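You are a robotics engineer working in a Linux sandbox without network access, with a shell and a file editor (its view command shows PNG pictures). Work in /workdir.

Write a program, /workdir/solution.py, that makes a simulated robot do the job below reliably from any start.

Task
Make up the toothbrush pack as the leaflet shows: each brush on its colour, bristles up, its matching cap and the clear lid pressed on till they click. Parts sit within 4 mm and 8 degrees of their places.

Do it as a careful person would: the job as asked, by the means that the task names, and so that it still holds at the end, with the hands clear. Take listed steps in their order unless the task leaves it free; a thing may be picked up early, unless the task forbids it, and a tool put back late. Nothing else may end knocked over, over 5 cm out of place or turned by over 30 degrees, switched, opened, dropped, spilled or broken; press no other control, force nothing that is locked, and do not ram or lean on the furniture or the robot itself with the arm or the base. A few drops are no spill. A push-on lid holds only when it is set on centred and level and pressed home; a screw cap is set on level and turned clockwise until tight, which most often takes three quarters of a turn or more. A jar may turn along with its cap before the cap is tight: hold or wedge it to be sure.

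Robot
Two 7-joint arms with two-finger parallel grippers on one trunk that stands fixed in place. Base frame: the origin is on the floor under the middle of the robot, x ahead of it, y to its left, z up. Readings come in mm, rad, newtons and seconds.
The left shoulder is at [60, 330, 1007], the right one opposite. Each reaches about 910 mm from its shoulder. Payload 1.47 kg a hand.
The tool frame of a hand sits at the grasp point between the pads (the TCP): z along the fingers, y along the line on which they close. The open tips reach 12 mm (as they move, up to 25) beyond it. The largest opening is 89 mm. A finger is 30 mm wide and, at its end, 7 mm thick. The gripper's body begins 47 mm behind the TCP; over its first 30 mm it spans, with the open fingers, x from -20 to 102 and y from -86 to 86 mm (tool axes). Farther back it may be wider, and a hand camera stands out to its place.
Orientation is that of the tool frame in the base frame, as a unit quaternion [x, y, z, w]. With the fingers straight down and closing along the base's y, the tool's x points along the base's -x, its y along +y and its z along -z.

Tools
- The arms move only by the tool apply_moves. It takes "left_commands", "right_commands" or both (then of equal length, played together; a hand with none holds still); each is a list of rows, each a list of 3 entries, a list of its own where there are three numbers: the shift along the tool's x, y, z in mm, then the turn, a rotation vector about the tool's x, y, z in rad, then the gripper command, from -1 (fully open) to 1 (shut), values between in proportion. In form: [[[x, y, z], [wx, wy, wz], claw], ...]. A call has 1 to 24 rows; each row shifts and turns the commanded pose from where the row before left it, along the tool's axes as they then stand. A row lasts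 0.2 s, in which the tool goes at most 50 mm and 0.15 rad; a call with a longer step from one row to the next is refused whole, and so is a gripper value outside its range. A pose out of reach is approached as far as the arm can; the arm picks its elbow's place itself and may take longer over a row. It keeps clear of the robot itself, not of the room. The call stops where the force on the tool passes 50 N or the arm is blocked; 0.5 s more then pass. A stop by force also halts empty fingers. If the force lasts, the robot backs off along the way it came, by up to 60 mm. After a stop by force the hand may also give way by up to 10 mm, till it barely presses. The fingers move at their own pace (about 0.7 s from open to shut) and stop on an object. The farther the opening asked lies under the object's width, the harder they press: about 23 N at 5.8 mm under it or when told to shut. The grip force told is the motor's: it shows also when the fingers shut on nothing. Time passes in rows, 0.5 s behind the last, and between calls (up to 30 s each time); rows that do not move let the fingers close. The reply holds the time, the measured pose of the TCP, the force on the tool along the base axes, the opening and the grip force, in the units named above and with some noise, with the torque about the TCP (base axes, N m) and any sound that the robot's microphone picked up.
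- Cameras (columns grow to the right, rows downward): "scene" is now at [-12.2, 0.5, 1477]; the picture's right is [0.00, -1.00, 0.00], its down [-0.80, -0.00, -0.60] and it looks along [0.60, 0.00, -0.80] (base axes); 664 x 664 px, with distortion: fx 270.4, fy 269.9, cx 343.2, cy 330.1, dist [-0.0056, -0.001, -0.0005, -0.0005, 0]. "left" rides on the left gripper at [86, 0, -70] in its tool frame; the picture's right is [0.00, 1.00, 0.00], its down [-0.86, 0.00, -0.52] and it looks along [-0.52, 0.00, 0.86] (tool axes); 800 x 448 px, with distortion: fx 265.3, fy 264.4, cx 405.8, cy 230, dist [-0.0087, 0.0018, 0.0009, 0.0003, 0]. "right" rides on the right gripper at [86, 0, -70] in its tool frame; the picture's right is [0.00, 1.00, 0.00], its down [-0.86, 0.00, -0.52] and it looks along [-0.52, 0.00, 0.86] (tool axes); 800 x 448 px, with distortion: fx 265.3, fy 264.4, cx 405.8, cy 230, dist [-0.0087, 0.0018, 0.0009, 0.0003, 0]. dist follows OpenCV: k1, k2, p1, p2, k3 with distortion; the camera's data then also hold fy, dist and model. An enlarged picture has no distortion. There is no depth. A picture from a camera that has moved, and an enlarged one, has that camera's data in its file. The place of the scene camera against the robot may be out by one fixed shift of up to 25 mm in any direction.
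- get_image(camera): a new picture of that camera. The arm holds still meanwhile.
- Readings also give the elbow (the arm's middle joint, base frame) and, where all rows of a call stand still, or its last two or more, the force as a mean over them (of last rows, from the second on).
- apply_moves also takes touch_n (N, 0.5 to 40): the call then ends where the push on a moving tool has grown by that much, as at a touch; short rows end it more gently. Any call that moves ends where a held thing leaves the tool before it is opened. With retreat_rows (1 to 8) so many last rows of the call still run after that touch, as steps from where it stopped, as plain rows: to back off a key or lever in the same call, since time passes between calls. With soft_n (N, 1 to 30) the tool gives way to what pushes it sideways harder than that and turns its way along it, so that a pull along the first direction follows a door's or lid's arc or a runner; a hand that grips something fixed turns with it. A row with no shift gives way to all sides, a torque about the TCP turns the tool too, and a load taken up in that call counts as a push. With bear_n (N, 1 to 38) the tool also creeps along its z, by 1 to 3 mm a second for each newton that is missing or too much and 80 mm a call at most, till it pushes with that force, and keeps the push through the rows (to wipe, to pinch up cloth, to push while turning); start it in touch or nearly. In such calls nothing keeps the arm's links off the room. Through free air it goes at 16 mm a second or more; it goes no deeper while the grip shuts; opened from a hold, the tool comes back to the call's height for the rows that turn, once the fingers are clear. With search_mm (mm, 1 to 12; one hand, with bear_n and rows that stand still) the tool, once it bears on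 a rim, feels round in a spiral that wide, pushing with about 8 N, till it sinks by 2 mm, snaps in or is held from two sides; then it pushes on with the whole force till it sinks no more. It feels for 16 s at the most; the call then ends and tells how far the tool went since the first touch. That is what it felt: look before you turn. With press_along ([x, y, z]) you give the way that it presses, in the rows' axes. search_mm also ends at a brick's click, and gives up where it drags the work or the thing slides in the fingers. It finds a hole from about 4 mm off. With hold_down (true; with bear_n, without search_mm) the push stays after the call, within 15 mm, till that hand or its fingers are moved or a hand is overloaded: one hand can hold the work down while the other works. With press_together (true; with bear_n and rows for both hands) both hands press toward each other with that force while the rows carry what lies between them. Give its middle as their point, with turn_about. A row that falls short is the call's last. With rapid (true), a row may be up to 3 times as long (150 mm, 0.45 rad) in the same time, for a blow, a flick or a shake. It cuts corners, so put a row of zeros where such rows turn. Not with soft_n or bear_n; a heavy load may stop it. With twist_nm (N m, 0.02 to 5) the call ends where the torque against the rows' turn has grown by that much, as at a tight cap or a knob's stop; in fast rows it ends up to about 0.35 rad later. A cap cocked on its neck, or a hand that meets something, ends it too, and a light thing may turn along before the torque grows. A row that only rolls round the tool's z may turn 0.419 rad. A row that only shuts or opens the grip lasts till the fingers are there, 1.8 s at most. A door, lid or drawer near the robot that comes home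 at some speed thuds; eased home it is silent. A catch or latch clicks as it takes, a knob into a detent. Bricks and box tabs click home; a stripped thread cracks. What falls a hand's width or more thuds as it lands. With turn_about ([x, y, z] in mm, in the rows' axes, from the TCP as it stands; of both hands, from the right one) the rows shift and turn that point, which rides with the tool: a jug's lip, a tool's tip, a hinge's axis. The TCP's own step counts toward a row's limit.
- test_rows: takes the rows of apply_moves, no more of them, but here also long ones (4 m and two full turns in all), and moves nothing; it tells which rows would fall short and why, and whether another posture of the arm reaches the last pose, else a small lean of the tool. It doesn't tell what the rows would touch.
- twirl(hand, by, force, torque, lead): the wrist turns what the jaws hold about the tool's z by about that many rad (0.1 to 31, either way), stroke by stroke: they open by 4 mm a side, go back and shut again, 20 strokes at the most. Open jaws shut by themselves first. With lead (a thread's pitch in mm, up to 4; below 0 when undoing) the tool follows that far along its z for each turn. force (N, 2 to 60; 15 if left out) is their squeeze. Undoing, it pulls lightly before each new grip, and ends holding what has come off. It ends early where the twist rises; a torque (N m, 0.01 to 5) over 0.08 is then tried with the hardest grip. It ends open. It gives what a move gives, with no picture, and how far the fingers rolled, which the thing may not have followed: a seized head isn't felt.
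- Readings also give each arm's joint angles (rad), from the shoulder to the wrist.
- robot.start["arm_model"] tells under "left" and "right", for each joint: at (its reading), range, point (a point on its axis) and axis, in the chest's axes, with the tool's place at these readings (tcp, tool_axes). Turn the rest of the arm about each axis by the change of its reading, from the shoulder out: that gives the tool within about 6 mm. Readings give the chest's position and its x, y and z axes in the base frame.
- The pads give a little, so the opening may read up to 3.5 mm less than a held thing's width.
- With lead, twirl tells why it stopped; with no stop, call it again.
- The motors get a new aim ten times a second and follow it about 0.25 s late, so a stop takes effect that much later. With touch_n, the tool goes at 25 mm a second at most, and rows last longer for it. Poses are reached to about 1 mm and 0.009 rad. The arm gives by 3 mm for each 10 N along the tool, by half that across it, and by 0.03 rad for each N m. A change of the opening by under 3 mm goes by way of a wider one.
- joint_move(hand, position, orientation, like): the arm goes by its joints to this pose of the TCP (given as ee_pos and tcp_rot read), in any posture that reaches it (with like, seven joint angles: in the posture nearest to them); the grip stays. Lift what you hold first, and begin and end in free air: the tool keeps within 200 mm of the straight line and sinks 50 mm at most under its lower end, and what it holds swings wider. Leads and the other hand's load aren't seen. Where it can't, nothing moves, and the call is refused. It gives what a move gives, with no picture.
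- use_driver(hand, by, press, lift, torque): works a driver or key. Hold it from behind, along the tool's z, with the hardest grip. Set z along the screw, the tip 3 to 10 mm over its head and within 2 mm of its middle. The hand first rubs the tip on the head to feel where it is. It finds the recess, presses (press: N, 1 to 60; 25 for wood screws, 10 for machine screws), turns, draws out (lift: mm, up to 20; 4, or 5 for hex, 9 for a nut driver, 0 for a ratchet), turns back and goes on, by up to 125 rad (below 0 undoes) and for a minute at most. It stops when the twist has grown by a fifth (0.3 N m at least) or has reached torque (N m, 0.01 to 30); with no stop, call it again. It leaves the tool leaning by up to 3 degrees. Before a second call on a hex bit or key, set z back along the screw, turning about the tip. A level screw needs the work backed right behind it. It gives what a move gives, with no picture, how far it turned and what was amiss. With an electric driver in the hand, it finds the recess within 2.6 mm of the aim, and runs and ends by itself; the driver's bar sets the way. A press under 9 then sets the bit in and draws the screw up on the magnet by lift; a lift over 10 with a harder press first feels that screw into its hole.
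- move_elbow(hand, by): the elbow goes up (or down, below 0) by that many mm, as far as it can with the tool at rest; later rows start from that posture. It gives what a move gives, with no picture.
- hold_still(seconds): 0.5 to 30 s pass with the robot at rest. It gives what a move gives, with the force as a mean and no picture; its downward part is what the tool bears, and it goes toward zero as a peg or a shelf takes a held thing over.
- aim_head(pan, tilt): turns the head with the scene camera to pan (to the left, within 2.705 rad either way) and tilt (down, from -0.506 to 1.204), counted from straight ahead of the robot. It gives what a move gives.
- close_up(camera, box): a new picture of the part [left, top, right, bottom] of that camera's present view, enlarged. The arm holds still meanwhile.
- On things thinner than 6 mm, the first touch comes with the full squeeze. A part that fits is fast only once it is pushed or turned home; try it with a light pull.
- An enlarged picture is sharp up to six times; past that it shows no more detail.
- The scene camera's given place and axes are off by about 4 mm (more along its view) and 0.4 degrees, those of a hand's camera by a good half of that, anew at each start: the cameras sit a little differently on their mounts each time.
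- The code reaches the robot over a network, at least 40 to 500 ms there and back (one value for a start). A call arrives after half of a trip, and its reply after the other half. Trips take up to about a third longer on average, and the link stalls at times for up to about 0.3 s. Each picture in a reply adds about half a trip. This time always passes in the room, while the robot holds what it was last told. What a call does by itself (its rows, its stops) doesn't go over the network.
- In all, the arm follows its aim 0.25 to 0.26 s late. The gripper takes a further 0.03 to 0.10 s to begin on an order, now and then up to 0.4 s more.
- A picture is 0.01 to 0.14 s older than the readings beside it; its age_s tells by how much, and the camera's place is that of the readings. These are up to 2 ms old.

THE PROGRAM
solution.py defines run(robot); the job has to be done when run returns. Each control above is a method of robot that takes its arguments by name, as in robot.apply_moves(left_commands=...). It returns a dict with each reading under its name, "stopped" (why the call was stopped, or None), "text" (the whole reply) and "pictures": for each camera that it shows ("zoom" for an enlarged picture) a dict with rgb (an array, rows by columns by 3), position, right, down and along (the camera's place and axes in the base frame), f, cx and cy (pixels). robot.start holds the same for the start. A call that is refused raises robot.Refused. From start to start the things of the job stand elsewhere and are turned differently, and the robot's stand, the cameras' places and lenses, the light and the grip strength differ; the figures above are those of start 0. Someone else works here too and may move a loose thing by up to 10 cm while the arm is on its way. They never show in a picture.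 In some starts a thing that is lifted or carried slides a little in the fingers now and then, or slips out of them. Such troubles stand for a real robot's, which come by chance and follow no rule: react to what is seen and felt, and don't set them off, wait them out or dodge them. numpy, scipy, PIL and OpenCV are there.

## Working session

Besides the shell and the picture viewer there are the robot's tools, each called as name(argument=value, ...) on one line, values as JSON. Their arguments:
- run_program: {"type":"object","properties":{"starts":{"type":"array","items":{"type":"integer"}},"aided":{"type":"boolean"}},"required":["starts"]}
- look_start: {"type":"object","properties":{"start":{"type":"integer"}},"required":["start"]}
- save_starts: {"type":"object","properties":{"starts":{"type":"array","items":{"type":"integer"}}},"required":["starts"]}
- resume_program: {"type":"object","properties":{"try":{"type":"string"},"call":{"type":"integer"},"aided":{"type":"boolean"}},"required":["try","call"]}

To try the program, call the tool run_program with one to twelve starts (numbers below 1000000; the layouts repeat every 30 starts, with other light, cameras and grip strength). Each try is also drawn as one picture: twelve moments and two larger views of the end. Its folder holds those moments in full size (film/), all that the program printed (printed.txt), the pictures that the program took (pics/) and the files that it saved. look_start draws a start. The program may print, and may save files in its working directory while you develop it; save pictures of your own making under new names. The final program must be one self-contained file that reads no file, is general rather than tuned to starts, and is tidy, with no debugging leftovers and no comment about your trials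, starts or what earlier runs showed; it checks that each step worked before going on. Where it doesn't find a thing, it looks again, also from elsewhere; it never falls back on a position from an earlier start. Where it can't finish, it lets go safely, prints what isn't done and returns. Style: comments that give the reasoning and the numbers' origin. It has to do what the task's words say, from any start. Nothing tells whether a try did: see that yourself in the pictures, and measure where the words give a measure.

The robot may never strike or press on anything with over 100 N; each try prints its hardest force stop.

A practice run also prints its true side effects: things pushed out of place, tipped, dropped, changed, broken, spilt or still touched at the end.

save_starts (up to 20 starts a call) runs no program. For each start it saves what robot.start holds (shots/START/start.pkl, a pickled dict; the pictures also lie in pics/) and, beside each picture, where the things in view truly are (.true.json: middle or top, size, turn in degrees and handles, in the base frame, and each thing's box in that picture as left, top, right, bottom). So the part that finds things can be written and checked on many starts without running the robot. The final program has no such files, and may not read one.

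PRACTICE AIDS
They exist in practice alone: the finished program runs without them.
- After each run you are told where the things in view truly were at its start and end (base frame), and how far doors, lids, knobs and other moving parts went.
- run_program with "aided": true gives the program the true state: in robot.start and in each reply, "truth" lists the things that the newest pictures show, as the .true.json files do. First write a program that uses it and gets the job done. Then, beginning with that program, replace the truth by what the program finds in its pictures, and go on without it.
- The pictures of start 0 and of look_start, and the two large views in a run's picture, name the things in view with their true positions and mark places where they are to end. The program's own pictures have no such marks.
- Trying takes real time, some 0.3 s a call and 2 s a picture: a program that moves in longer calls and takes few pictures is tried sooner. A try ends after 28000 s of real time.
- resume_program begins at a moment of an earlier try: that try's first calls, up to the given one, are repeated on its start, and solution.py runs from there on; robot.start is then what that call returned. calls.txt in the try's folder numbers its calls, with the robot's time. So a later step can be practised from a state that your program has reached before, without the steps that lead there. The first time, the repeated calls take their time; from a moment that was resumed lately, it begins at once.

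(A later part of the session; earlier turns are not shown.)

```bash
cd /workdir; cat dev/c_model.py
```

```text
# ---------------------------------------------------------------- the parts
# All sizes were measured on enlarged hand-camera pictures. Each shape tells, in its own frame:
#   anchor, stencil  for finding it: a point on a colour, and groups of points that have (1) or
#                    have not (0) a colour, or have more of it than a second group of points;
#   edges(eye)       for measuring it: groups of (points, outward directions, tangents, the colour
#                    inside, the colour outside or None for any other);
#   marks            white patterns on it, as (middle, pattern).

CELL = 0.2                                        # the size of a pattern's cells


def pattern(middles, half, margin):
    """White boxes of that half size at these middles, as (their common middle, picture)."""
    middle = middles.mean(0)
    xs, ys = (CELL * np.arange(-n, n + 1) for n in ((np.ptp(middles, axis=0)[:2] / 2 + half + margin) / CELL).astype(int))
    cells = grid(xs, ys, [0])[:, None, :2] + (middle - middles)[:, :2]
    white = (abs(cells) < half).all(-1).any(-1).reshape(len(xs), len(ys))
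    return middle, cv2.GaussianBlur(white.astype(np.float32), (0, 0), 1.5)


def rectangle(middle, half, corner, spacing, inside, outside):
    """The edge groups of a level rectangle, without its rounded corners."""
    groups = []
    for outward in (X, Y, -X, -Y):
        along = np.cross(Z, outward)
        out, length = half[:2] @ abs(outward[:2]), half[:2] @ abs(along[:2]) - corner
        points = middle + out * outward + np.outer(np.linspace(-length, length, max(6, int(2 * length / spacing))), along)
        groups.append((points, np.tile(outward, (len(points), 1)), np.tile(along, (len(points), 1)), inside, outside))
    return groups


def box_stencil(colour, half, gap):
    """That colour inside a rectangle and not `gap` mm outside any of its sides."""
    xs, ys = (np.linspace(3 - h, h - 3, n) for h, n in zip(half, (7, 3)))
    outside = [grid(xs, [side * (half[1] + gap)], [0]) for side in (-1, 1)]
    outside += [grid([side * (half[0] + gap)], ys, [0]) for side in (-1, 1)]
    return [(colour, grid(xs, ys, [0]), 1)] + [(colour, points, 0) for points in outside]


class Base:
    """The pack's base. Origin: the middle of its printed floor; x runs toward the brush heads."""
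    HALF = np.array([107.0, 73.0, 0.0])
    FLOOR = 4.0                                   # the printed floor over the table
    RIM = 5.5                                     # the rim's top over the floor
    SEAT = 9.3                                    # the clips carry a brush this high over the floor
    BARE_X = (-33.0, 38.0)                        # a finger fits between and before the rows of clips
    LANES = {"blue": -46.5, "pink": -15.5, "green": 15.5, "orange": 46.5}     # y, as on the leaflet
    PATCH_X, PATCH_HALF = 67.3, np.array([30.75, 12.5])
    name, height, marks = "base", FLOOR, []

    def __init__(self):
        self.extent = corners(self.HALF + [12, 12, 0])
        self.anchor = "green", np.array([self.PATCH_X - 20, self.LANES["green"], 0])
        # Bristles may hide a patch's far half.
        self.stencil = [(colour, grid((42, 49, 56), y + np.array([-8, 0, 8]), [0]), 1) for colour, y in self.LANES.items()]
        self.stencil += [("vivid", grid((42, 66, 92), [y], [0]), 0) for y in (-66, 66)]
        self.stencil += [("vivid", grid([31], (-56, -37, -25, -6, 6, 25, 37, 56), [0]), 0),
                         ("vivid", grid([92], (-56, -37, -25, -6, 6, 25, 37, 56), [0]), 1)]

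    def edges(self, eye):
        groups = rectangle([0, 0, self.RIM - 0.5], self.HALF, 14, 4.0, "lighter", None)
        # Where the rim's outer wall shows, its top edge is not the outline.
        groups = [group for group in groups if group[1][0] @ (eye - group[0][0]) < 0]
        for colour, y in self.LANES.items():
            groups += rectangle([self.PATCH_X, y, 0], self.PATCH_HALF, 6, 3.0, colour, "pale")
        return groups


class Brush:
    """Origin: halfway along it, in the middle of the handle; x toward the head, z the bristles' way."""
    HALF = np.array([92.5, 6.0, 4.0])
    # x, half width and half height of its cross sections, up to the head
    SECTIONS = np.array([[-92.5, 3.0, 2.2], [-88.5, 5.2, 3.6], [-80, 5.65, 3.9], [0, 6.0, 4.0], [14, 5.9, 4.0],
                         [38, 3.1, 2.4], [46, 2.8, 2.0], [58, 2.8, 2.0], [68, 5.0, 2.0]])
    # Seven white ribs on the bristles' side of the handle, and the tips of the white tufts.
    RIBS = pattern(grid(1.75 + 3.85 * np.arange(-3, 4), [0], [4.4]), np.array([0.8, 3.6]), np.array([5.0, 1.2]))
    TUFTS = pattern(grid(78.2 + 3 * np.array([-3.5, -2.5, -1.5, 1.5, 2.5, 3.5]), (-3.1, 0, 3.1), [11.5]), np.array([1.2, 1.2]), 1.5)
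    height, marks = 19.0, [RIBS, TUFTS]

    def __init__(self, colour):
        self.colour, self.name = colour, f"{colour} brush"
        self.extent = corners((108, 25, 10))
        self.anchor = colour, -45 * X
        self.stencil = [(colour, grid(np.linspace(-86, -16, 11), (-2, 2), [0]), 1),
                        (colour, grid(np.linspace(18, 60, 8), [0], [0]), 1),
                        (colour, grid(np.linspace(-85, 15, 8), (-12, 12), [0]), 0),
                        (colour, grid((-100, -106), (-3, 0, 3), [0]), 0),
                        (colour, grid(np.linspace(38, 58, 5), (-6, 6), [0]), 0)]

    def rings(self, xs):
        angle = np.linspace(0, 2 * np.pi, 48, endpoint=False)
        # The sections are rounded rectangles: superellipses of the third power.
        c, s = (np.sign(v) * abs(v) ** (2 / 3) for v in (np.cos(angle), np.sin(angle)))
        w, h = (np.interp(xs, self.SECTIONS[:, 0], column)[:, None] for column in self.SECTIONS.T[1:])
        return np.stack([xs[:, None] + 0 * c, w * c, h * s], -1)

    def edges(self, eye):
        xs = np.arange(-91.0, 65, 2.0)            # farther on the bristles hide the outline
        rays = self.rings(xs) - eye
        across = unit(np.cross(X, -eye))
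        bearing = (rays @ across) / (rays @ unit(-eye * (Y + Z)))
        groups = []
        for side in (-1, 1):
            line = self.rings(xs)[np.arange(len(xs)), (side * bearing).argmax(1)]
            groups.append((line, np.tile(side * across, (len(xs), 1)), np.gradient(line, axis=0), self.colour, None))
        tail = self.rings(-self.HALF[:1])[0]
        rays = tail - eye
        last = tail[(rays[:, 0] / (rays @ unit(-eye * (Y + Z)))).argmin()]
        tail = last - (last @ across) * across + np.outer(np.linspace(-1, 1, 5), across)
        groups.append((tail, np.tile(-X, (5, 1)), np.tile(across, (5, 1)), self.colour, None))
        return groups


class Cap:
    """A box with edges rounded by 2 mm, about its middle. x runs from its open mouth to its
    closed end, as it sits on a brush; z is its 20 mm side."""
    HALF = np.array([18.0, 8.0, 10.0])
    height, marks = 14.0, []

    def __init__(self, colour):
        self.colour, self.name = colour, f"{colour} cap"
        self.extent = corners(self.HALF + 16)
        self.anchor = colour, np.zeros(3)
        self.stencil = box_stencil(colour, self.HALF, 9)          # a slanted view shows its sides too
        ball = unit(grid(*[np.linspace(0, 1, 4)] * 3)[1:])
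        self.cloud = np.vstack([(self.HALF - 2 + 2 * ball) * sign for sign in corners((1, 1, 1))])

    def edges(self, eye):
        ahead = unit(-eye)
        u = unit(np.cross(ahead, np.eye(3)[abs(ahead).argmin()]))
        rays = self.cloud - eye
        flat = np.c_[rays @ u, rays @ np.cross(ahead, u)] / (rays @ ahead)[:, None]
        outline = self.cloud[cv2.convexHull(1000 * flat.astype(np.float32), returnPoints=False)[:, 0]]
        groups = []
        for a, b in zip(outline, np.roll(outline, -1, 0)):
            count = int(np.linalg.norm(b - a))
            if count >= 6:                        # the straight sides alone
                points = a + np.outer((np.arange(count) + 0.5) / count, b - a)
                outward = unit(np.cross(b - a, a - eye))
                outward *= np.sign(outward @ a)
                groups.append((points, np.tile(outward, (count, 1)), np.tile(b - a, (count, 1)), self.colour, None))
        return groups


class Handle:
    """The bar on the lid, the one part of it that shows well. Origin: the middle of its top."""
    HALF = np.array([35.0, 11.0, 0.0])
    TOP = 50.0                                    # over the lid's lower edge
    LID_HALF, HEIGHT = np.array([103.5, 69.5]), 16.0      # the lid's roof, and the handle over it
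    name, height, marks = "lid", TOP + 4, []

    def __init__(self):
        self.extent = corners(self.HALF + [22, 22, 0])
        self.anchor = "clear", np.zeros(3)
        sides = [(points - 2.5 * outward, points + 2.5 * outward)
                 for points, outward, *_ in rectangle(np.zeros(3), self.HALF, 4, 5, None, None)]
        roof = np.vstack([grid(np.linspace(-60, 60, 9), (-36, -24, 24, 36), [0]), grid((-60, -48, 48, 60), (-10, 0, 10), [0])])
        # A patch of light under the lid can wipe out an edge, so opposite edges count together.
        self.stencil = [("clear", grid(np.linspace(-28, 28, 7), (-5, 5), [0]), 1), ("grey", roof, 1),
                        ("white", *np.concatenate(sides[1::2], 1)), ("white", *np.concatenate(sides[::2], 1))]

    def edges(self, eye):
        # Its top looks lighter up to the middle of the rounded edges.
        return rectangle(-1.5 * Z, self.HALF - 0.7, 4, 1.2, "whiter", None)


# ---------------------------------------------------------------- finding and measuring

LIKE = 0.5      # a white pattern that is there matches by 0.65 or more, a bare place by under 0.3
FAR = 870.0     # the hands work up to this x; the leaflet, with its pictures of the parts, stands beyond


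def spot(shape, views, table):
    """Looks for the shape, lying level, all over the table. Gives up to three (rough pose, score), the best first."""
    xs, ys = np.arange(360, FAR + 110, 2.0), np.arange(-660, 660, 2.0)
    cells = grid(xs, ys, [table + shape.height])
    layers = {}
    for name in {group[0] for group in shape.stencil}:
        values, seen = np.transpose([view.at(view.mask(name), cells) for view in views], (1, 0, 2))
        # What no picture shows counts half.
        layers[name] = (((values * seen).sum(0) + 0.005) / (seen.sum(0) + 0.01)).reshape(len(xs), len(ys))
    anchors = cells[(layers[shape.anchor[0]].ravel() > 0.7) & (cells[:, 0] < FAR)]

    def read(name, at):
        i, j = (np.clip(np.rint((at[..., k] - axis[0]) / 2).astype(int), 0, len(axis) - 1) for k, axis in enumerate((xs, ys)))
        return layers[name][i, j]

    finds = []
    for yaw in np.radians(np.arange(0, 360, 3)):
        R, places, scores = turn(yaw * Z), anchors, np.ones(len(anchors))
        for name, points, wanted in shape.stencil:
            values = read(name, places[:, None] + (points - shape.anchor[1]) @ R.T)
            if np.isscalar(wanted):
                scores = scores * (1 - abs(values - wanted)).mean(1)
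            else:                                 # more by 7 % counts in full
                scores = scores * np.clip((values - read(name, places[:, None] + wanted @ R.T)) / 0.07, 0, 1).mean(1)
            places, scores = places[scores > 0.35], scores[scores > 0.35]     # true finds score over 0.5
        finds.append(np.c_[places - R @ shape.anchor[1], np.full(len(scores), yaw), scores])
    finds, poses = np.vstack(finds), []
    while len(finds) and len(poses) < 3:
        best = finds[finds[:, 4].argmax()]
        off = np.c_[finds[:, :3] - best[:3], wrap(finds[:, 3] - best[3])]
        near = np.linalg.norm(off[:, :3], axis=1) < 25
        mean = best[:4] + off[near & (abs(off[:, 3]) < 0.8) & (finds[:, 4] > 0.9 * best[4])].mean(0)
        poses.append((Pose.flat(mean[:3], mean[3]), best[4]))
        finds = finds[~near]
    return poses


def between_trays(views, xs, near_y, table):
    """The y halfway between the two trays, over that range of x. They are bluer than wood and cream."""
    ys = np.arange(0, 420, 2.0)
    edges = []
    for view, sign in zip(views, (1, -1)):
        red, _, blue = np.moveaxis(view.smooth, -1, 0)
        cells = grid(np.arange(*xs, 4.0), sign * ys, [table + 10])
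        warmth, seen = view.at((red - blue) / (red + blue + 8), cells)
        seen &= view.at(cv2.dilate(view.mask("vivid"), np.ones((7, 7))), cells)[0] == 0
        # Each camera has its own colour cast, so the limit lies between its own extremes.
        cool, warm = np.percentile(warmth[seen], (15, 90))
        share = (seen & (warmth < 0.7 * cool + 0.3 * warm)).reshape(-1, len(ys)).mean(0)
        tray = uniform_filter1d(share, 5) > 0.2
        edges.append(sign * ys[(tray & (ys > sign * near_y + 75)).argmax()])
    return np.mean(edges)


def find_mark(view, pose, mark, reach):
    """Looks for a white pattern up to `reach` mm from where the pose has it. Gives its pixel
    and how like the pattern the picture is there (1 at most; 0 if it is out of sight)."""
    middle, picture = mark
    pad = int(reach / CELL) + 3
    xs, ys = (CELL * np.arange(-(n // 2 + pad), n // 2 + pad + 1) for n in picture.shape)
    white, seen = view.at(view.smooth.min(-1), pose(middle + grid(xs, ys, [0])))
    if seen.reshape(len(xs), -1)[pad:-pad, pad:-pad].mean() < 0.55:
        return None, 0.0
    white[~seen] = white[seen].mean()
    likeness = cv2.matchTemplate(white.reshape(len(xs), -1), picture, cv2.TM_CCOEFF_NORMED)
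    i, j = np.unravel_index(likeness.argmax(), likeness.shape)
    return view.project(pose(middle + CELL * np.array([i - pad, j - pad, 0]))), likeness[i, j]


def find_edges(view, pose, shape, reach):
    """Looks up to `reach` mm to both sides of the shape's outline for its edges in the picture.
    Gives the shape's points, the pixels found, the edges' normals and how many points were in sight."""
    found, in_sight = [], 0
    for points, outward, tangents, inside, outside in shape.edges(pose.inv()(view.camera.p)):
        pixels = view.project(pose(points))
        along = unit(view.project(pose(points + 0.2 * unit(tangents))) - pixels)
        normals = np.c_[-along[:, 1], along[:, 0]]
        step = ((view.project(pose(points + 0.2 * outward)) - pixels) * normals).sum(1)
        normals *= np.sign(step)[:, None]
        px_per_mm = np.median(abs(step)) / 0.2
        side = int(np.clip(px_per_mm, 2, 8))      # each side of an edge is judged over about 1 mm
        half = int(np.ceil(reach * px_per_mm)) + side + 3
        offsets = np.arange(-half, half + 1.0)
        lines = pixels[:, None] + offsets[None, :, None] * normals[:, None]
        fingers = view.sample(view.mask("finger"), lines)
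        seen = view.shows(pixels, side + 3) & (fingers[:, half - side:half + side + 1].mean(1) < 0.4)
        in_sight += seen.sum()

        def beside(profile, way):
            return np.roll(uniform_filter1d(profile, side, axis=1, mode="nearest"), -way * (side // 2 + 1), 1)

        colours = np.stack([view.sample(view.smooth[..., c], lines) for c in range(3)], -1)
        if inside in ("lighter", "whiter"):       # a faint edge: a step down by a tenth
            colours = uniform_filter1d(colours, 5, axis=0, mode="nearest")
            light = np.log(colours.sum(-1) + 1 if inside == "lighter" else colours.min(-1) + 8)
            score = np.tanh((beside(light, -1) - beside(light, 1)) / 0.08) * (1 - beside(fingers, 1))
        else:
            own = view.sample(view.mask(inside), lines)
            other = view.sample(view.mask(outside), lines) if outside else (1 - own) * (1 - fingers)
            score = beside(own, -1) * beside(other, 1)
        score *= view.shows(lines, side + 2)
        score[:, :side + 2] = score[:, -side - 2:] = 0
        best = (score * (1 - 0.3 * abs(offsets) / half)).argmax(1)
        rows = np.arange(len(points))
        good = seen & (score[rows, best] > 0.55)
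        # The masks' border shifts with shading; the steepest change of colour next to it doesn't.
        slope = np.linalg.norm(np.gradient(colours, axis=1), axis=-1)
        peak = (slope * (abs(offsets - offsets[best][:, None]) <= 3)).argmax(1)
        weight = np.maximum(slope - 0.5 * slope[rows, peak][:, None], 0) * (abs(offsets - offsets[peak][:, None]) <= 3)
        at = (weight * offsets).sum(1) / np.maximum(weight.sum(1), 1e-9)
        found.append(np.c_[points, pixels + at[:, None] * normals, normals][good])
    for mark in shape.marks:                      # a mark counts as eight edge points each way
        pixel, likeness = find_mark(view, pose, mark, reach + 0.5)
        if likeness > LIKE:
            found += [np.tile(np.r_[mark[0], pixel, normal], (8, 1)) for normal in np.eye(2)]
            in_sight += 16
    found = np.vstack(found)
    return found[:, :3], found[:, 3:5], found[:, 5:], in_sight


def edge_misses(view, pose, edges, camera=None):
    """How far, in mm across the line of sight, the shape's points lie from the edges found."""
    points, pixels, normals, _ = edges
    camera = camera or view.camera
    placed = pose(points)
    depth = (placed - camera.p) @ camera.R[:, 2]
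    return ((view.project(placed, camera) - pixels) * normals).sum(1) * depth / view.f[0]


def robust_solve(misses, values, spreads, tolerance, rounds=3):
    """Gauss-Newton on misses(values), with a prior of these spreads about zero. Misses of
    more than the tolerance count less and less (Cauchy weights)."""
    spreads = np.asarray(spreads, float)
    for _ in range(rounds):
        now = misses(values)
        slopes = np.stack([(misses(values + 1e-4 * e) - now) / 1e-4 for e in np.eye(len(values))], 1)
        weights = 1 / (tolerance ** 2 + now ** 2) / 4     # neighbouring points err alike
        values = values - np.linalg.solve(slopes.T @ (slopes * weights[:, None]) + np.diag(spreads ** -2),
                                          slopes.T @ (weights * now) + values / spreads ** 2)
    return values


def fit(shape, guess, views, spreads, reach=4.0):
    """Fits the shape's pose to the views. `spreads` tell how unsure the guess is along and about
    its own axes. Gives the pose and the share of the outline in sight that lies on edges."""
    six = np.zeros(6)
    while True:
        edges = [find_edges(view, guess.nudged(six), shape, reach) for view in views]
        if min(len(e[0]) for e in edges) < 12:
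            return guess, 0.0

        def misses(values):
            pose = guess.nudged(values)
            return np.concatenate([edge_misses(view, pose, e) for view, e in zip(views, edges)])

        six = robust_solve(misses, six, spreads, max(0.15, reach / 4))
        if reach < 0.7:
            return guess.nudged(six), (abs(misses(six)) < 0.5).sum() / sum(e[3] for e in edges)
        reach *= 0.6


def calibrate(base, guess, views):
    """Finds how a hand's camera really sits, from views of the resting base out of several
    directions. Gives the mount's correction, the base's pose and each view's middle miss in mm."""
    # The mount is told to about 2 mm and 0.22 degrees; the base lies level, at the height that was
    # felt; each reading of the camera's place has a noise of its own of about 0.1 mm.
    spreads = [2, 2, 3] + [0.004] * 3 + [10, 10, 0.1, 0.001, 0.001, 0.1] + [0.12] * 3 * len(views)
    values = np.zeros(len(spreads))

    def cameras(values):
        return [view.told.nudged(values[:6]).shifted(noise) for view, noise in zip(views, values[12:].reshape(-1, 3))]

    def each(values):
        pose = guess.nudged(values[6:12])
        return [edge_misses(view, pose, e, camera) for view, e, camera in zip(views, edges, cameras(values))]

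    # Each view is first fitted by itself, so that its edges are the right ones.
    edges = [find_edges(view, fit(base, guess, [view], [6, 6, 6, 0.01, 0.01, 0.05], 8)[0], base, 0.8) for view in views]
    for tolerance in (2, 0.5, 0.15):
        values = robust_solve(lambda v: np.concatenate(each(v)), values, spreads, tolerance)
    values[12:] = 0
    errors = [np.median(abs(m)) if len(m) > 40 else np.inf for m in each(values)]
    return values[:6], guess.nudged(values[6:12]), errors
```

```bash
cd /workdir; cat dev/d_hand.py
```

```text
# ---------------------------------------------------------------- the hands

OPEN = 89.0                        # the largest opening
TIP = 24.5                         # the finger tips beyond the TCP at the small openings used here
FINGER_HALF = 15.0                 # half a finger's width
CAMERA = np.array([86.0, 0, -70])  # the hand camera in the tool frame
SIGHT = np.array([-0.52, 0, 0.86])  # the way it looks
LOOK_DOWN = 0.245                  # the pitch at which the picture's clear part looks straight down
PARK = np.array([430.0, 380.0, 950.0])
# From the arm model: the wrist joint lies 247 mm behind the TCP and 76 mm off the tool's axis,
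# and 649 mm from the shoulder when the arm is straight.
WRIST_BACK, WRIST_OFF, STRAIGHT = 247.0, 76.0, 649.0


class Trouble(Exception):
    """A step did not go as planned; the caller looks again and retries."""


class OutOfReach(Trouble):
    pass


def fingers_down(point, heading=0.0, pitch=0.0, roll=0.0):
    """The tool with the middle of its finger tips at the point and its camera's side toward the
    heading. A pitch above 0 leans the wrist away from that side, a roll leans it sideways."""
    R = turn(heading * Z) @ turn(roll * X) @ np.diag([1.0, -1, -1]) @ turn(pitch * Y)
    return Pose(point - TIP * R[:, 2], R)


def heading_of(tool):
    return np.arctan2(tool.R[0, 1], -tool.R[1, 1])


def squared(held):
    """A part's pose in the tool frame once the pads have centred it and squared it up."""
    across = held.R[:, 1]
    R = turn(np.cross(across, np.sign(across[1]) * Y))
    return Pose((TIP * Z + R @ (held.p - TIP * Z)) * (X + Z), R @ held.R)


def gripper_blocks(gap):
    """The gripper as boxes in the tool frame: each finger's tip, shank and link, and the body."""
    tip, y = 25 - 13 * (gap / OPEN) ** 2, gap / 2
    boxes = [grid((-15.5, 15.5), (y, y + 7.5), (tip, tip - 40)), grid((-15.5, 15.5), (y + 2, y + 15), (tip - 17, tip - 45)),
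             np.vstack([grid((-19, 19), (y + 3, y + 21), [tip - 38]), grid((-19, 19), (y, y + 23), [tip - 50]),
                        grid((-19, 19), (10, 52), [-47])])]
    return [box * [1, side, 1] for box in boxes for side in (-1, 1)] + [grid((-38, 38), (-50, 50), (-47, -80))]


def finger_room(tool, opening, boxes):
    """The least gap between the fingers and upright boxes, each (the middle of its top, half sizes)."""
    xs, y = np.linspace(-FINGER_HALF, FINGER_HALF, 7), opening / 2
    # A finger is 7 mm thick at its end and twice that from 10 mm up.
    points = tool(np.vstack([grid(xs, (-y - 7, -y, y, y + 7), [TIP]), grid(xs, (-y - 14, y + 14), [TIP - 10])]))
    gaps = [np.c_[abs(top.inv()(points)[:, :2]) - half, points[:, 2] - top.p[2]].max(1).min() for top, half in boxes]
    return min(gaps, default=np.inf)


class Hand:
    def __init__(self, robot, side):
        self.robot, self.side = robot, side
        self.sign = 1 if side == "left" else -1
        chest = Pose(robot.start["chest position"], np.transpose(robot.start["chest axes"]))
        self.shoulder = chest(robot.start["arm_model"][side]["point"][0])
        self.mount = None              # the correction of the camera's place
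        self.overview = None           # its latest wide picture of the table
        self.source = None             # the tool's pose that would put back what it holds
        self.parked = False
        self.clicks = 0
        self.slack = 14.0              # how far short of straight the arm is kept; it grows where that was too little
        self.read(robot.start)
        self.opening = self.gap
        self.skew = np.eye(3)          # the commanded orientation is skew @ the measured one
        self.aim = self.pose           # where the commanded pose puts the tool, on average

    def read(self, reply):
        def get(name):
            return reply[f"{self.side}_{name}"]
        self.pose = Pose(get("ee_pos"), Rotation.from_quat(get("tcp_rot")).as_matrix())
        self.gap = get("finger_gap")
        self.clicks += any(line.startswith("heard") and ("snap" in line or "click" in line)
                           for line in reply["text"].splitlines())
        return reply

    @property
    def tips(self):
        return self.pose(TIP * Z)

    def stretch(self, tool):
        """How far the wrist joint is from the shoulder with the tool there."""
        local = tool.R.T @ (tool.p - self.shoulder) - WRIST_BACK * Z
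        return np.hypot(np.hypot(local[0], local[1]) - WRIST_OFF, local[2])

    def twist(self, tool):
        """About where the last joint stands with the tool there: 0 with the camera on the side
        away from the shoulder. It can't pass +-3.05."""
        local = tool.R.T @ (tool.p - self.shoulder) - WRIST_BACK * Z
        return np.arctan2(local[1], local[0])

    def reaches(self, tool, spare=0.0):
        return self.stretch(tool) < STRAIGHT - self.slack - spare and abs(self.twist(tool)) < 2.8

    def leaning(self, tool, about, least=0.0, spare=0.0):
        """The tool leaned back toward the shoulder, about that point, till the arm reaches it."""
        axis = np.cross(-Z, unit((about - self.shoulder) * (X + Y)))
        for angle in np.arange(least, 0.7, 0.02):
            R = turn(angle * axis)
            leaned = Pose(about + R @ (tool.p - about), R @ tool.R)
            if self.reaches(leaned, spare):
                return leaned
        raise OutOfReach(f"the {self.side} hand can't reach {about.round()}")

    def can_face(self, point, heading):
        return abs(self.twist(fingers_down(point, heading))) < 2.6

    def send(self, poses, **options):
        """One row for each pose. Gives why the rows were stopped, or None."""
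        self.parked, aim, why = False, self.aim, None
        claw = float(np.clip(1 - 2 * self.opening / OPEN, -1, 1))
        while poses and not why:
            rows = []
            for pose in poses[:24]:
                rows.append([((pose.p - aim.p) @ self.skew @ aim.R).tolist(), turn_vector(aim.R.T @ pose.R).tolist(), claw])
                aim = pose
            poses = poses[24:]
            why = self.read(self.robot.apply_moves(**{f"{self.side}_commands": rows}, **options))["stopped"]
        if aim.distance(self.pose)[1] < 0.03:
            self.skew = self.skew @ aim.R @ self.pose.R.T
        # A small miss is half a lasting offset, which the next call makes up for, and half chance.
        miss = self.pose.p - aim.p
        self.aim = self.pose if why or np.linalg.norm(miss) > 4 else self.pose.shifted(-miss / 2)
        if self.source and self.gap < 6:
            self.source = None
            raise Trouble(f"the {self.side} hand has lost what it held")
        return why

    def path(self, start, goal, step, pivot=TIP * Z):
        """Poses that take the pivot along a straight line, by at most `step` mm a row, easing in
        and out. The tool turns the way round that keeps the last joint off its stop."""
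        swing = wrap(heading_of(goal) - heading_of(start))
        swing += 2 * np.pi * np.round((self.twist(goal) - self.twist(start) - swing) / (2 * np.pi))
        rest = turn_vector((turn(swing * Z) @ start.R).T @ goal.R)
        a, b = start(pivot), goal(pivot)
        angle = abs(swing) + np.linalg.norm(rest)
        length = np.linalg.norm(b - a) + angle * np.linalg.norm(pivot)
        count = int(np.ceil(1.3 * max(length / step, angle / min(0.14, step / 100), 0.1)))
        poses = []
        for t in np.arange(1, count + 1) / count:
            t -= 0.28 * np.sin(2 * np.pi * t) / (2 * np.pi)
            R = turn(t * swing * Z) @ start.R @ turn(t * rest)
            poses.append(Pose(a + t * (b - a) - R @ pivot, R))
        return poses

    def move(self, *goals, step=45.0):
        """Through free air. Two more rows let the lagging arm come to rest. An arm that was
        stretched on the way may end beside the goal; it then makes up the rest."""
        for _ in range(2):
            poses = [self.aim]
            for goal in goals:
                poses += self.path(poses[-1], goal, step)
            why = self.send(poses[1:] + [goal] * 2)
            if why:
                raise Trouble(f"the {self.side} hand was stopped: {why}")
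            shift, angle = self.pose.distance(goal)
            if shift < 4 and angle < 0.03:
                return
            goals = [goal]
        if shift > 8 or angle > 0.06:
            self.slack = min(self.slack + 8, 40)
            raise OutOfReach(f"the {self.side} hand can't reach {goal.p.round()}")

    def travel(self, goal, height, step=45.0):
        """Up, across and down, with the finger tips no lower than that height on the way across."""
        def raised(tool):
            return tool.shifted(Z * max(0.0, height - tool(TIP * Z)[2]))
        self.move(raised(self.aim), raised(goal), goal, step=step)

    def touch(self, goal, force=2.0, step=2.5):
        """Slowly toward the goal, till the push grows by that force. Gives how many mm it fell short."""
        way = unit(goal.p - self.aim.p)
        self.send(self.path(self.aim, goal, step), touch_n=force)
        return (goal.p - self.pose.p) @ way

    def open_to(self, opening):
        self.opening, aim = opening, self.aim
        self.send([aim])
        self.aim = aim

    def park(self, height=None):
        """Out of the other hand's way, in the plain posture with the elbow up. From a place near
        the table it goes by way of that height."""
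        point, heading = PARK * [1, self.sign, 1], heading_of(self.pose)
        goal = fingers_down(point, heading if height and self.can_face(point, heading) else -self.sign * np.pi / 2)
        if height:
            self.travel(goal, height)
        away = goal.p - self.shoulder
        like = [-self.sign * np.arctan2(away[1], away[0]), 0.3, 0, 1.8, 0, 1.2, self.sign * self.twist(goal)]
        self.read(self.robot.joint_move(hand=self.side, position=goal.p.tolist(), like=[float(q) for q in like],
                                        orientation=Rotation.from_matrix(goal.R).as_quat().tolist()))
        self.aim, self.skew, self.parked = self.pose, goal.R @ self.pose.R.T, True

    def viewpoint(self, target, distance, heading, pitch=LOOK_DOWN, lean=0.0):
        """The tool pose that has the target in the camera's clear part, above the fingers."""
        R = fingers_down(np.zeros(3), heading if self.can_face(target, heading) else heading + np.pi, pitch).R
        return self.leaning(Pose(target - R @ (CAMERA + distance * turn(0.3 * Y) @ SIGHT), R), target, lean, 15)

    def look(self, points=None):
        """A picture from this hand: whole, or enlarged round the points."""
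        blocks = [self.pose(block) for block in gripper_blocks(self.gap)]
        if points is None:
            return View(self.robot.get_image(camera=self.side)["pictures"][self.side], self.mount, blocks)
        lens = self.robot.start["pictures"][self.side]
        size = np.array(lens["rgb"].shape[1::-1], float)
        local = (self.pose.inv()(points) - CAMERA) @ np.c_[Y, np.cross(SIGHT, Y), SIGHT]
        pixels = np.clip(local[:, :2] / np.maximum(local[:, 2:], 1) * lens["f"] + [lens["cx"], lens["cy"]], 0, size)
        # The box has the picture's own shape; past six times there is no more detail.
        half = size / 2 * np.clip((np.ptp(pixels, axis=0) / size).max(), 1 / 6, 1)
        middle = np.clip((pixels.min(0) + pixels.max(0)) / 2, half, size - half)
        box = np.round(np.r_[middle - half, middle + half]).astype(int).tolist()
        return View(self.robot.close_up(camera=self.side, box=box)["pictures"]["zoom"], self.mount, blocks)
```

```bash
cd /workdir; sed -n 1,260p dev/f_job.py
```

```text
# ---------------------------------------------------------------- the job

BASE, HANDLE = Base(), Handle()
WORK_X = 640.0                     # here both arms reach all of the pack with upright fingers
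WORK_YAW = -np.pi / 2              # the heads point to the right, the side of the caps
# Where a hand looks for things, as (x, y toward its own side): each picture covers the table
# from 150 mm inward of that point to 400 mm outward, but for two corners behind the fingers.
LOOKOUTS = [(695, 115), (720, 340), (680, -70), (600, 200), (780, 200)]
LEVEL = [10, 10, 0.2, 0.001, 0.001, 0.1]     # spreads for a thing that lies level at a known height


class Job:
    def __init__(self, robot):
        self.left, self.right = self.hands = Hand(robot, "left"), Hand(robot, "right")
        self.table, self.felt = TABLE, False
        self.base = self.work = None   # the base's pose, and where it is worked on
        self.laid = set()              # the colours that lay right at the last look
        self.askew = {}                # the poses of those that lay nearly right
        self.capped = set()            # the colours whose cap has clicked
        self.last = {}                 # where parts were last let go, by name
        self.lid_home = None           # the tool's pose at the lid's first place, once it has left it
        # The caps lie with their mouths toward the base, give or take a quarter turn: their yaw, by colour.
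        self.cap_yaw = dict.fromkeys(Base.LANES, WORK_YAW)
        self.blocked = Counter()       # how often a finger has landed on something, by the part's name
        self.closed = False

    @property
    def clear(self):
        """Finger tips at this height pass over everything: the lid's handle is 54 mm high."""
        return self.table + 75

    def use(self, hand):
        """Gets the other hand out of this one's way."""
        for other in self.hands:
            if other is not hand and not other.parked:
                other.park(self.clear)
        return hand

    # ------------------------------------------------------------ finding things

    def view_from(self, hand, tool, points=None):
        hand.travel(tool.shifted(Z * max(0.0, self.clear - tool(TIP * Z)[2])), self.clear)
        return hand.look(points)

    def survey(self, hand, x, y):
        hand.opening = OPEN
        target = np.array([x, hand.sign * y, self.table])
        hand.overview = self.view_from(hand, hand.viewpoint(target, 340, -hand.sign * np.pi / 2))

    def guesses(self, hand, shape):
        """Rough poses, the likeliest first; it looks anew, and from elsewhere, as they run out."""
        if shape.name in self.last:
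            yield self.last.pop(shape.name)
        doubtful = []
        for lookout in [None] + LOOKOUTS:
            if lookout:
                self.survey(hand, *lookout)
            for pose, score in spot(shape, [hand.overview], self.table):
                if score > 0.65:
                    yield pose
                elif lookout:
                    doubtful.append((score, pose))
        for _, pose in sorted(doubtful, key=lambda find: -find[0])[:4]:
            yield pose

    def locate(self, hand, shape, measure):
        for guess in self.guesses(hand, shape):
            try:
                pose = measure(hand, shape, guess)
            except OutOfReach:
                continue
            if pose:
                return pose
        raise Trouble(f"the {shape.name} is nowhere to be seen")

    def stereo(self, hand, shape, pose, distance, heading, pitch, spreads):
        """Measures a thing from above and then at a slant, which tells its height."""
        views = []
        for lean in (0.0, 0.5):
            views.append(self.view_from(hand, hand.viewpoint(pose.p, distance, heading, pitch, lean), pose(shape.extent)))
            pose, share = fit(shape, pose, views, spreads, 10)
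            if share < 0.3:
                return None
        return pose

    def measure_base(self, hand, shape, pose):
        """From straight above. The picture is kept: it shows the brushes too."""
        heading = pose.yaw + (np.pi if hand is self.right else 0)
        if not hand.can_face(pose.p, heading):
            heading += np.pi
        hand.opening = 40          # the fingers then hide neither the rim nor the brushes' ribs
        tool = hand.viewpoint(pose.p + 12 * turn(heading * Z) @ X, 255, heading)
        self.pack_view = self.view_from(hand, tool, pose(shape.extent))
        sure = self.felt and hand.mount is not None
        start = Pose.flat([*pose.p[:2], self.table + Base.FLOOR], pose.yaw)
        pose, share = fit(shape, start, [self.pack_view], LEVEL if sure else np.add(LEVEL, [0, 0, 10, 0, 0, 0]), 12)
        return Pose.flat(pose.p, pose.yaw) if share > 0.35 else None

    def measure_brush(self, hand, shape, pose):
        hand.opening = 30
        return self.stereo(hand, shape, pose, 220, pose.yaw, LOOK_DOWN, [10, 10, 10, 0.002, 0.05, 0.1])

    def measure_cap(self, hand, shape, pose):
        hand.opening = 36
        if np.cos(pose.yaw - self.cap_yaw[shape.colour]) < 0:
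            pose = pose.nudged([0, 0, 0, 0, 0, np.pi])
        return self.stereo(hand, shape, pose, 180, pose.yaw + np.pi, 0.0, [10, 10, 5, 0.002, 0.002, 0.2])

    def measure_lid(self, hand, shape, pose):
        """From straight above, where an error in its height doesn't shift its middle."""
        hand.opening = 50
        for _ in range(3):
            heading = min(pose.yaw, pose.yaw + np.pi, key=lambda yaw: abs(hand.twist(fingers_down(pose.p, yaw)) - 0.3))
            view = self.view_from(hand, hand.viewpoint(pose.p, 170, heading), pose(shape.extent))
            fits = [fit(shape, find, [view], [10, 10, 5, 0.002, 0.002, 0.2], 3) for find, _ in spot(shape, [view], self.table)]
            guess, (pose, share) = pose, max(fits, key=lambda result: result[1], default=(pose, 0))
            if share < 0.72:
                return None
            if np.linalg.norm((pose.p - guess.p)[:2]) < 6:
                break
        return pose if np.cos(pose.yaw - heading) > 0 else pose.nudged([0, 0, 0, 0, 0, np.pi])

    # ------------------------------------------------------------ gripping and letting go

    def pick(self, hand, shape, pose, tool, opening, width):
        """Grips the part with the tool there. Gives the part's pose in the tool frame."""
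        tool = hand.leaning(tool, tool(TIP * Z))
        hand.opening = opening
        hand.travel(tool.shifted(30 * Z), self.clear - 10)
        # A finger that lands on a part stops 9 mm short or more; less is the surface beside it.
        if hand.touch(tool, 3, 4) > 7 and hand.touch(tool, 3, 2) > 7:
            self.blocked[shape.name] += 1
            raise Trouble(f"a finger landed on something at the {shape.name}")
        hand.open_to(0)
        if abs(hand.gap - width) > 2.6:
            raise Trouble(f"the fingers shut to {hand.gap:.1f} mm at the {shape.name}")
        hand.source = hand.pose
        return squared(hand.pose.inv() @ pose)

    def let_go(self, hand, retreat=30 * Z):
        """Opens only so far that the fingers leave the neighbours alone, and rises. The squeeze
        is eased first, or they would spring open; by under 3 mm they would go wider on the way."""
        hand.source = None
        hand.open_to(hand.gap - 1.3)
        hand.open_to(hand.gap + 3.9)
        hand.move(hand.aim.shifted(retreat), step=15)

    def set_down(self, hand, tool):
        hand.travel(tool.shifted(20 * Z), tool(TIP * Z)[2] + 50, step=30)
        hand.touch(tool.shifted(-8 * Z))
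        self.let_go(hand)

    # ------------------------------------------------------------ the base

    def find_base(self, hand):
        self.last[BASE.name] = self.base
        self.base = self.locate(self.use(hand), BASE, self.measure_base)

    def first_look(self):
        for hand in self.hands:
            self.survey(hand, *LOOKOUTS[0])
        views = [hand.overview for hand in self.hands]
        finds = spot(BASE, views, self.table)
        self.use(self.left)
        self.base = finds[0][0] if finds else self.locate(self.left, BASE, self.measure_base)
        y = between_trays(views, (WORK_X - 80, WORK_X + 80), self.base.p[1], self.table)
        # The left hand works on all of the pack: on the right side that must stand nearer.
        self.work = Pose.flat([WORK_X + 0.45 * min(y, 0), y, 0], WORK_YAW)

    def at_work_place(self):
        """The trays leave 50 mm at each end, and a cap needs 35 mm before the heads."""
        off = self.work.inv() @ self.base
        return -25 < off.p[0] < 12 and abs(off.p[1]) < 35 and abs(off.yaw) < 0.12

    def slide_base(self):
        """Pinches the rim and slides the base to the middle of the free table, then turns it there."""
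        start = self.base
        shift, swing = (self.work.p - start.p) * (X + Y), wrap(self.work.yaw - start.yaw)
        track = [start.shifted(t * shift) for t in np.linspace(0, 1, 2 + int(np.linalg.norm(shift) / 5))]
        track += [Pose.flat(track[-1].p, start.yaw + t * swing) for t in np.linspace(0, 1, 2 + int(abs(swing) / 0.05))[1:]]
        plans = []
        # Beside a brush's handle there is no room for a finger, beside its neck there is.
        places = Base.BARE_X[1:] if self.laid else Base.BARE_X
        for hand, x, side, heading, pitch in product(self.hands, places, (-1, 1), (0, np.pi), (0, 0.15, -0.15)):
            pinch = fingers_down(np.array([x, side * (Base.HALF[1] - 1.5), FINGER_HALF * abs(pitch)]), heading, pitch)
            tools = list(takewhile(lambda tool: hand.reaches(tool) and tool(CAMERA + 30 * X)[0] < FAR,
                                   (pose @ pinch for pose in track)))
            if tools:
                plans.append(((len(tools), -abs(pitch), -max(map(hand.stretch, tools))), hand, tools))
        if not plans:
            raise Trouble("no hand reaches the base's rim")
        _, hand, tools = max(plans, key=lambda plan: plan[0])
        self.use(hand).opening = 11 if self.laid else 24
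        hand.travel(tools[0].shifted(25 * Z), self.clear)
        short = hand.touch(tools[0].shifted(-8 * Z), 2, 3)
        if short > 16:
            raise Trouble("a finger landed on something at the base's rim")
        lift = (short - 8 + 0.8) * Z        # the inner finger has felt the floor
        hand.move(tools[0].shifted(lift))
        hand.open_to(0)
        why = hand.send([tool.shifted(lift) for tool in tools], touch_n=15)
        self.base = hand.pose @ tools[0].inv() @ start
        hand.open_to(11)
        hand.move(hand.aim.shifted(40 * Z), step=15)
        if why:
            raise Trouble(f"the base got stuck: {why}")

    def feel_floor(self):
        hand = self.use(self.left)
        tool = fingers_down(self.base([Base.BARE_X[0], 0, 0]), self.base.yaw)
        hand.opening = 0
        hand.travel(tool.shifted(12 * Z), self.clear)
        if not 1 < hand.touch(tool.shifted(-12 * Z), 1.5, 1.5) < 23:
            raise Trouble("the base's floor was not felt where it was seen")
        self.table, self.felt = hand.tips[2] - Base.FLOOR, True

    def calibrate_camera(self, hand):
        """The parts fit to about 1 mm, and the camera's place is told to 2 or 3."""
        base = Pose.flat([*self.base.p[:2], self.table + Base.FLOOR], self.base.yaw)
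        patches = base(corners((45, 76, 0)) + Base.PATCH_X * X)
        self.use(hand).opening = OPEN
        views = [self.view_from(hand, hand.viewpoint(patches.mean(0), distance, hand.sign * (swing - np.pi / 2), pitch), patches)
                 for distance, swing, pitch in ((300, 0, 0.3), (220, -1.2, -0.1), (220, 1.3, 0.1), (175, 0, 0.3))]
        mount, base, misses = calibrate(BASE, base, views)
        if max(misses) > 0.4:
            raise Trouble("the pictures of the base don't agree with each other")
        hand.mount, self.base = mount, Pose.flat(base.p, base.yaw)
        hand.overview.camera = hand.overview.told.nudged(mount)

    # ------------------------------------------------------------ the brushes

    def seat(self, colour):
        """A brush's place. With its cap it is then in the middle, its tail 1.5 mm off the end wall."""
        return self.base @ Pose([-1, Base.LANES[colour], Base.SEAT + Brush.HALF[2]])

    def resting(self, colour):
        """A cap's weight tips its brush over the front clip by 6 degrees."""
        return self.seat(colour).nudged(np.array([0, 0, 0.7, 0, 0.1, 0]) * (colour in self.capped))

    def inspect(self, hand):
        """Measures the base and sees which brushes lie right and which still show their bristles."""
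        self.find_base(hand)
        passed, self.laid, self.askew = self.laid, set(), {}
        for colour in Base.LANES:
            brush, seat = Brush(colour), self.resting(colour)
            pose, share = fit(brush, seat, [self.pack_view], [4, 3, 0.3, 0.002, 0.02, 0.04], 6)
            ribs, tufts = (find_mark(self.pack_view, pose, mark, 2)[1] > LIKE for mark in Brush.marks)
            off = seat.inv() @ pose
            if ribs and tufts:
                self.capped.discard(colour)
            # The task allows 4 mm, at the brush and at its cap. One that has passed gets a little
            # more than a new one, or the measurement's noise would have it fail by turns.
            limit = 2.9 if colour in passed else 2.2
            if ribs and abs(off.p[0]) < limit and abs(off.p[1]) < 1.8 and abs(off(78 * X)[1]) < limit:
                self.laid.add(colour)
            elif ribs and share > 0.3 and abs(off.p[1]) < 4:
                self.askew[colour] = pose
            elif share > 0.2:
                self.last[brush.name] = pose
```

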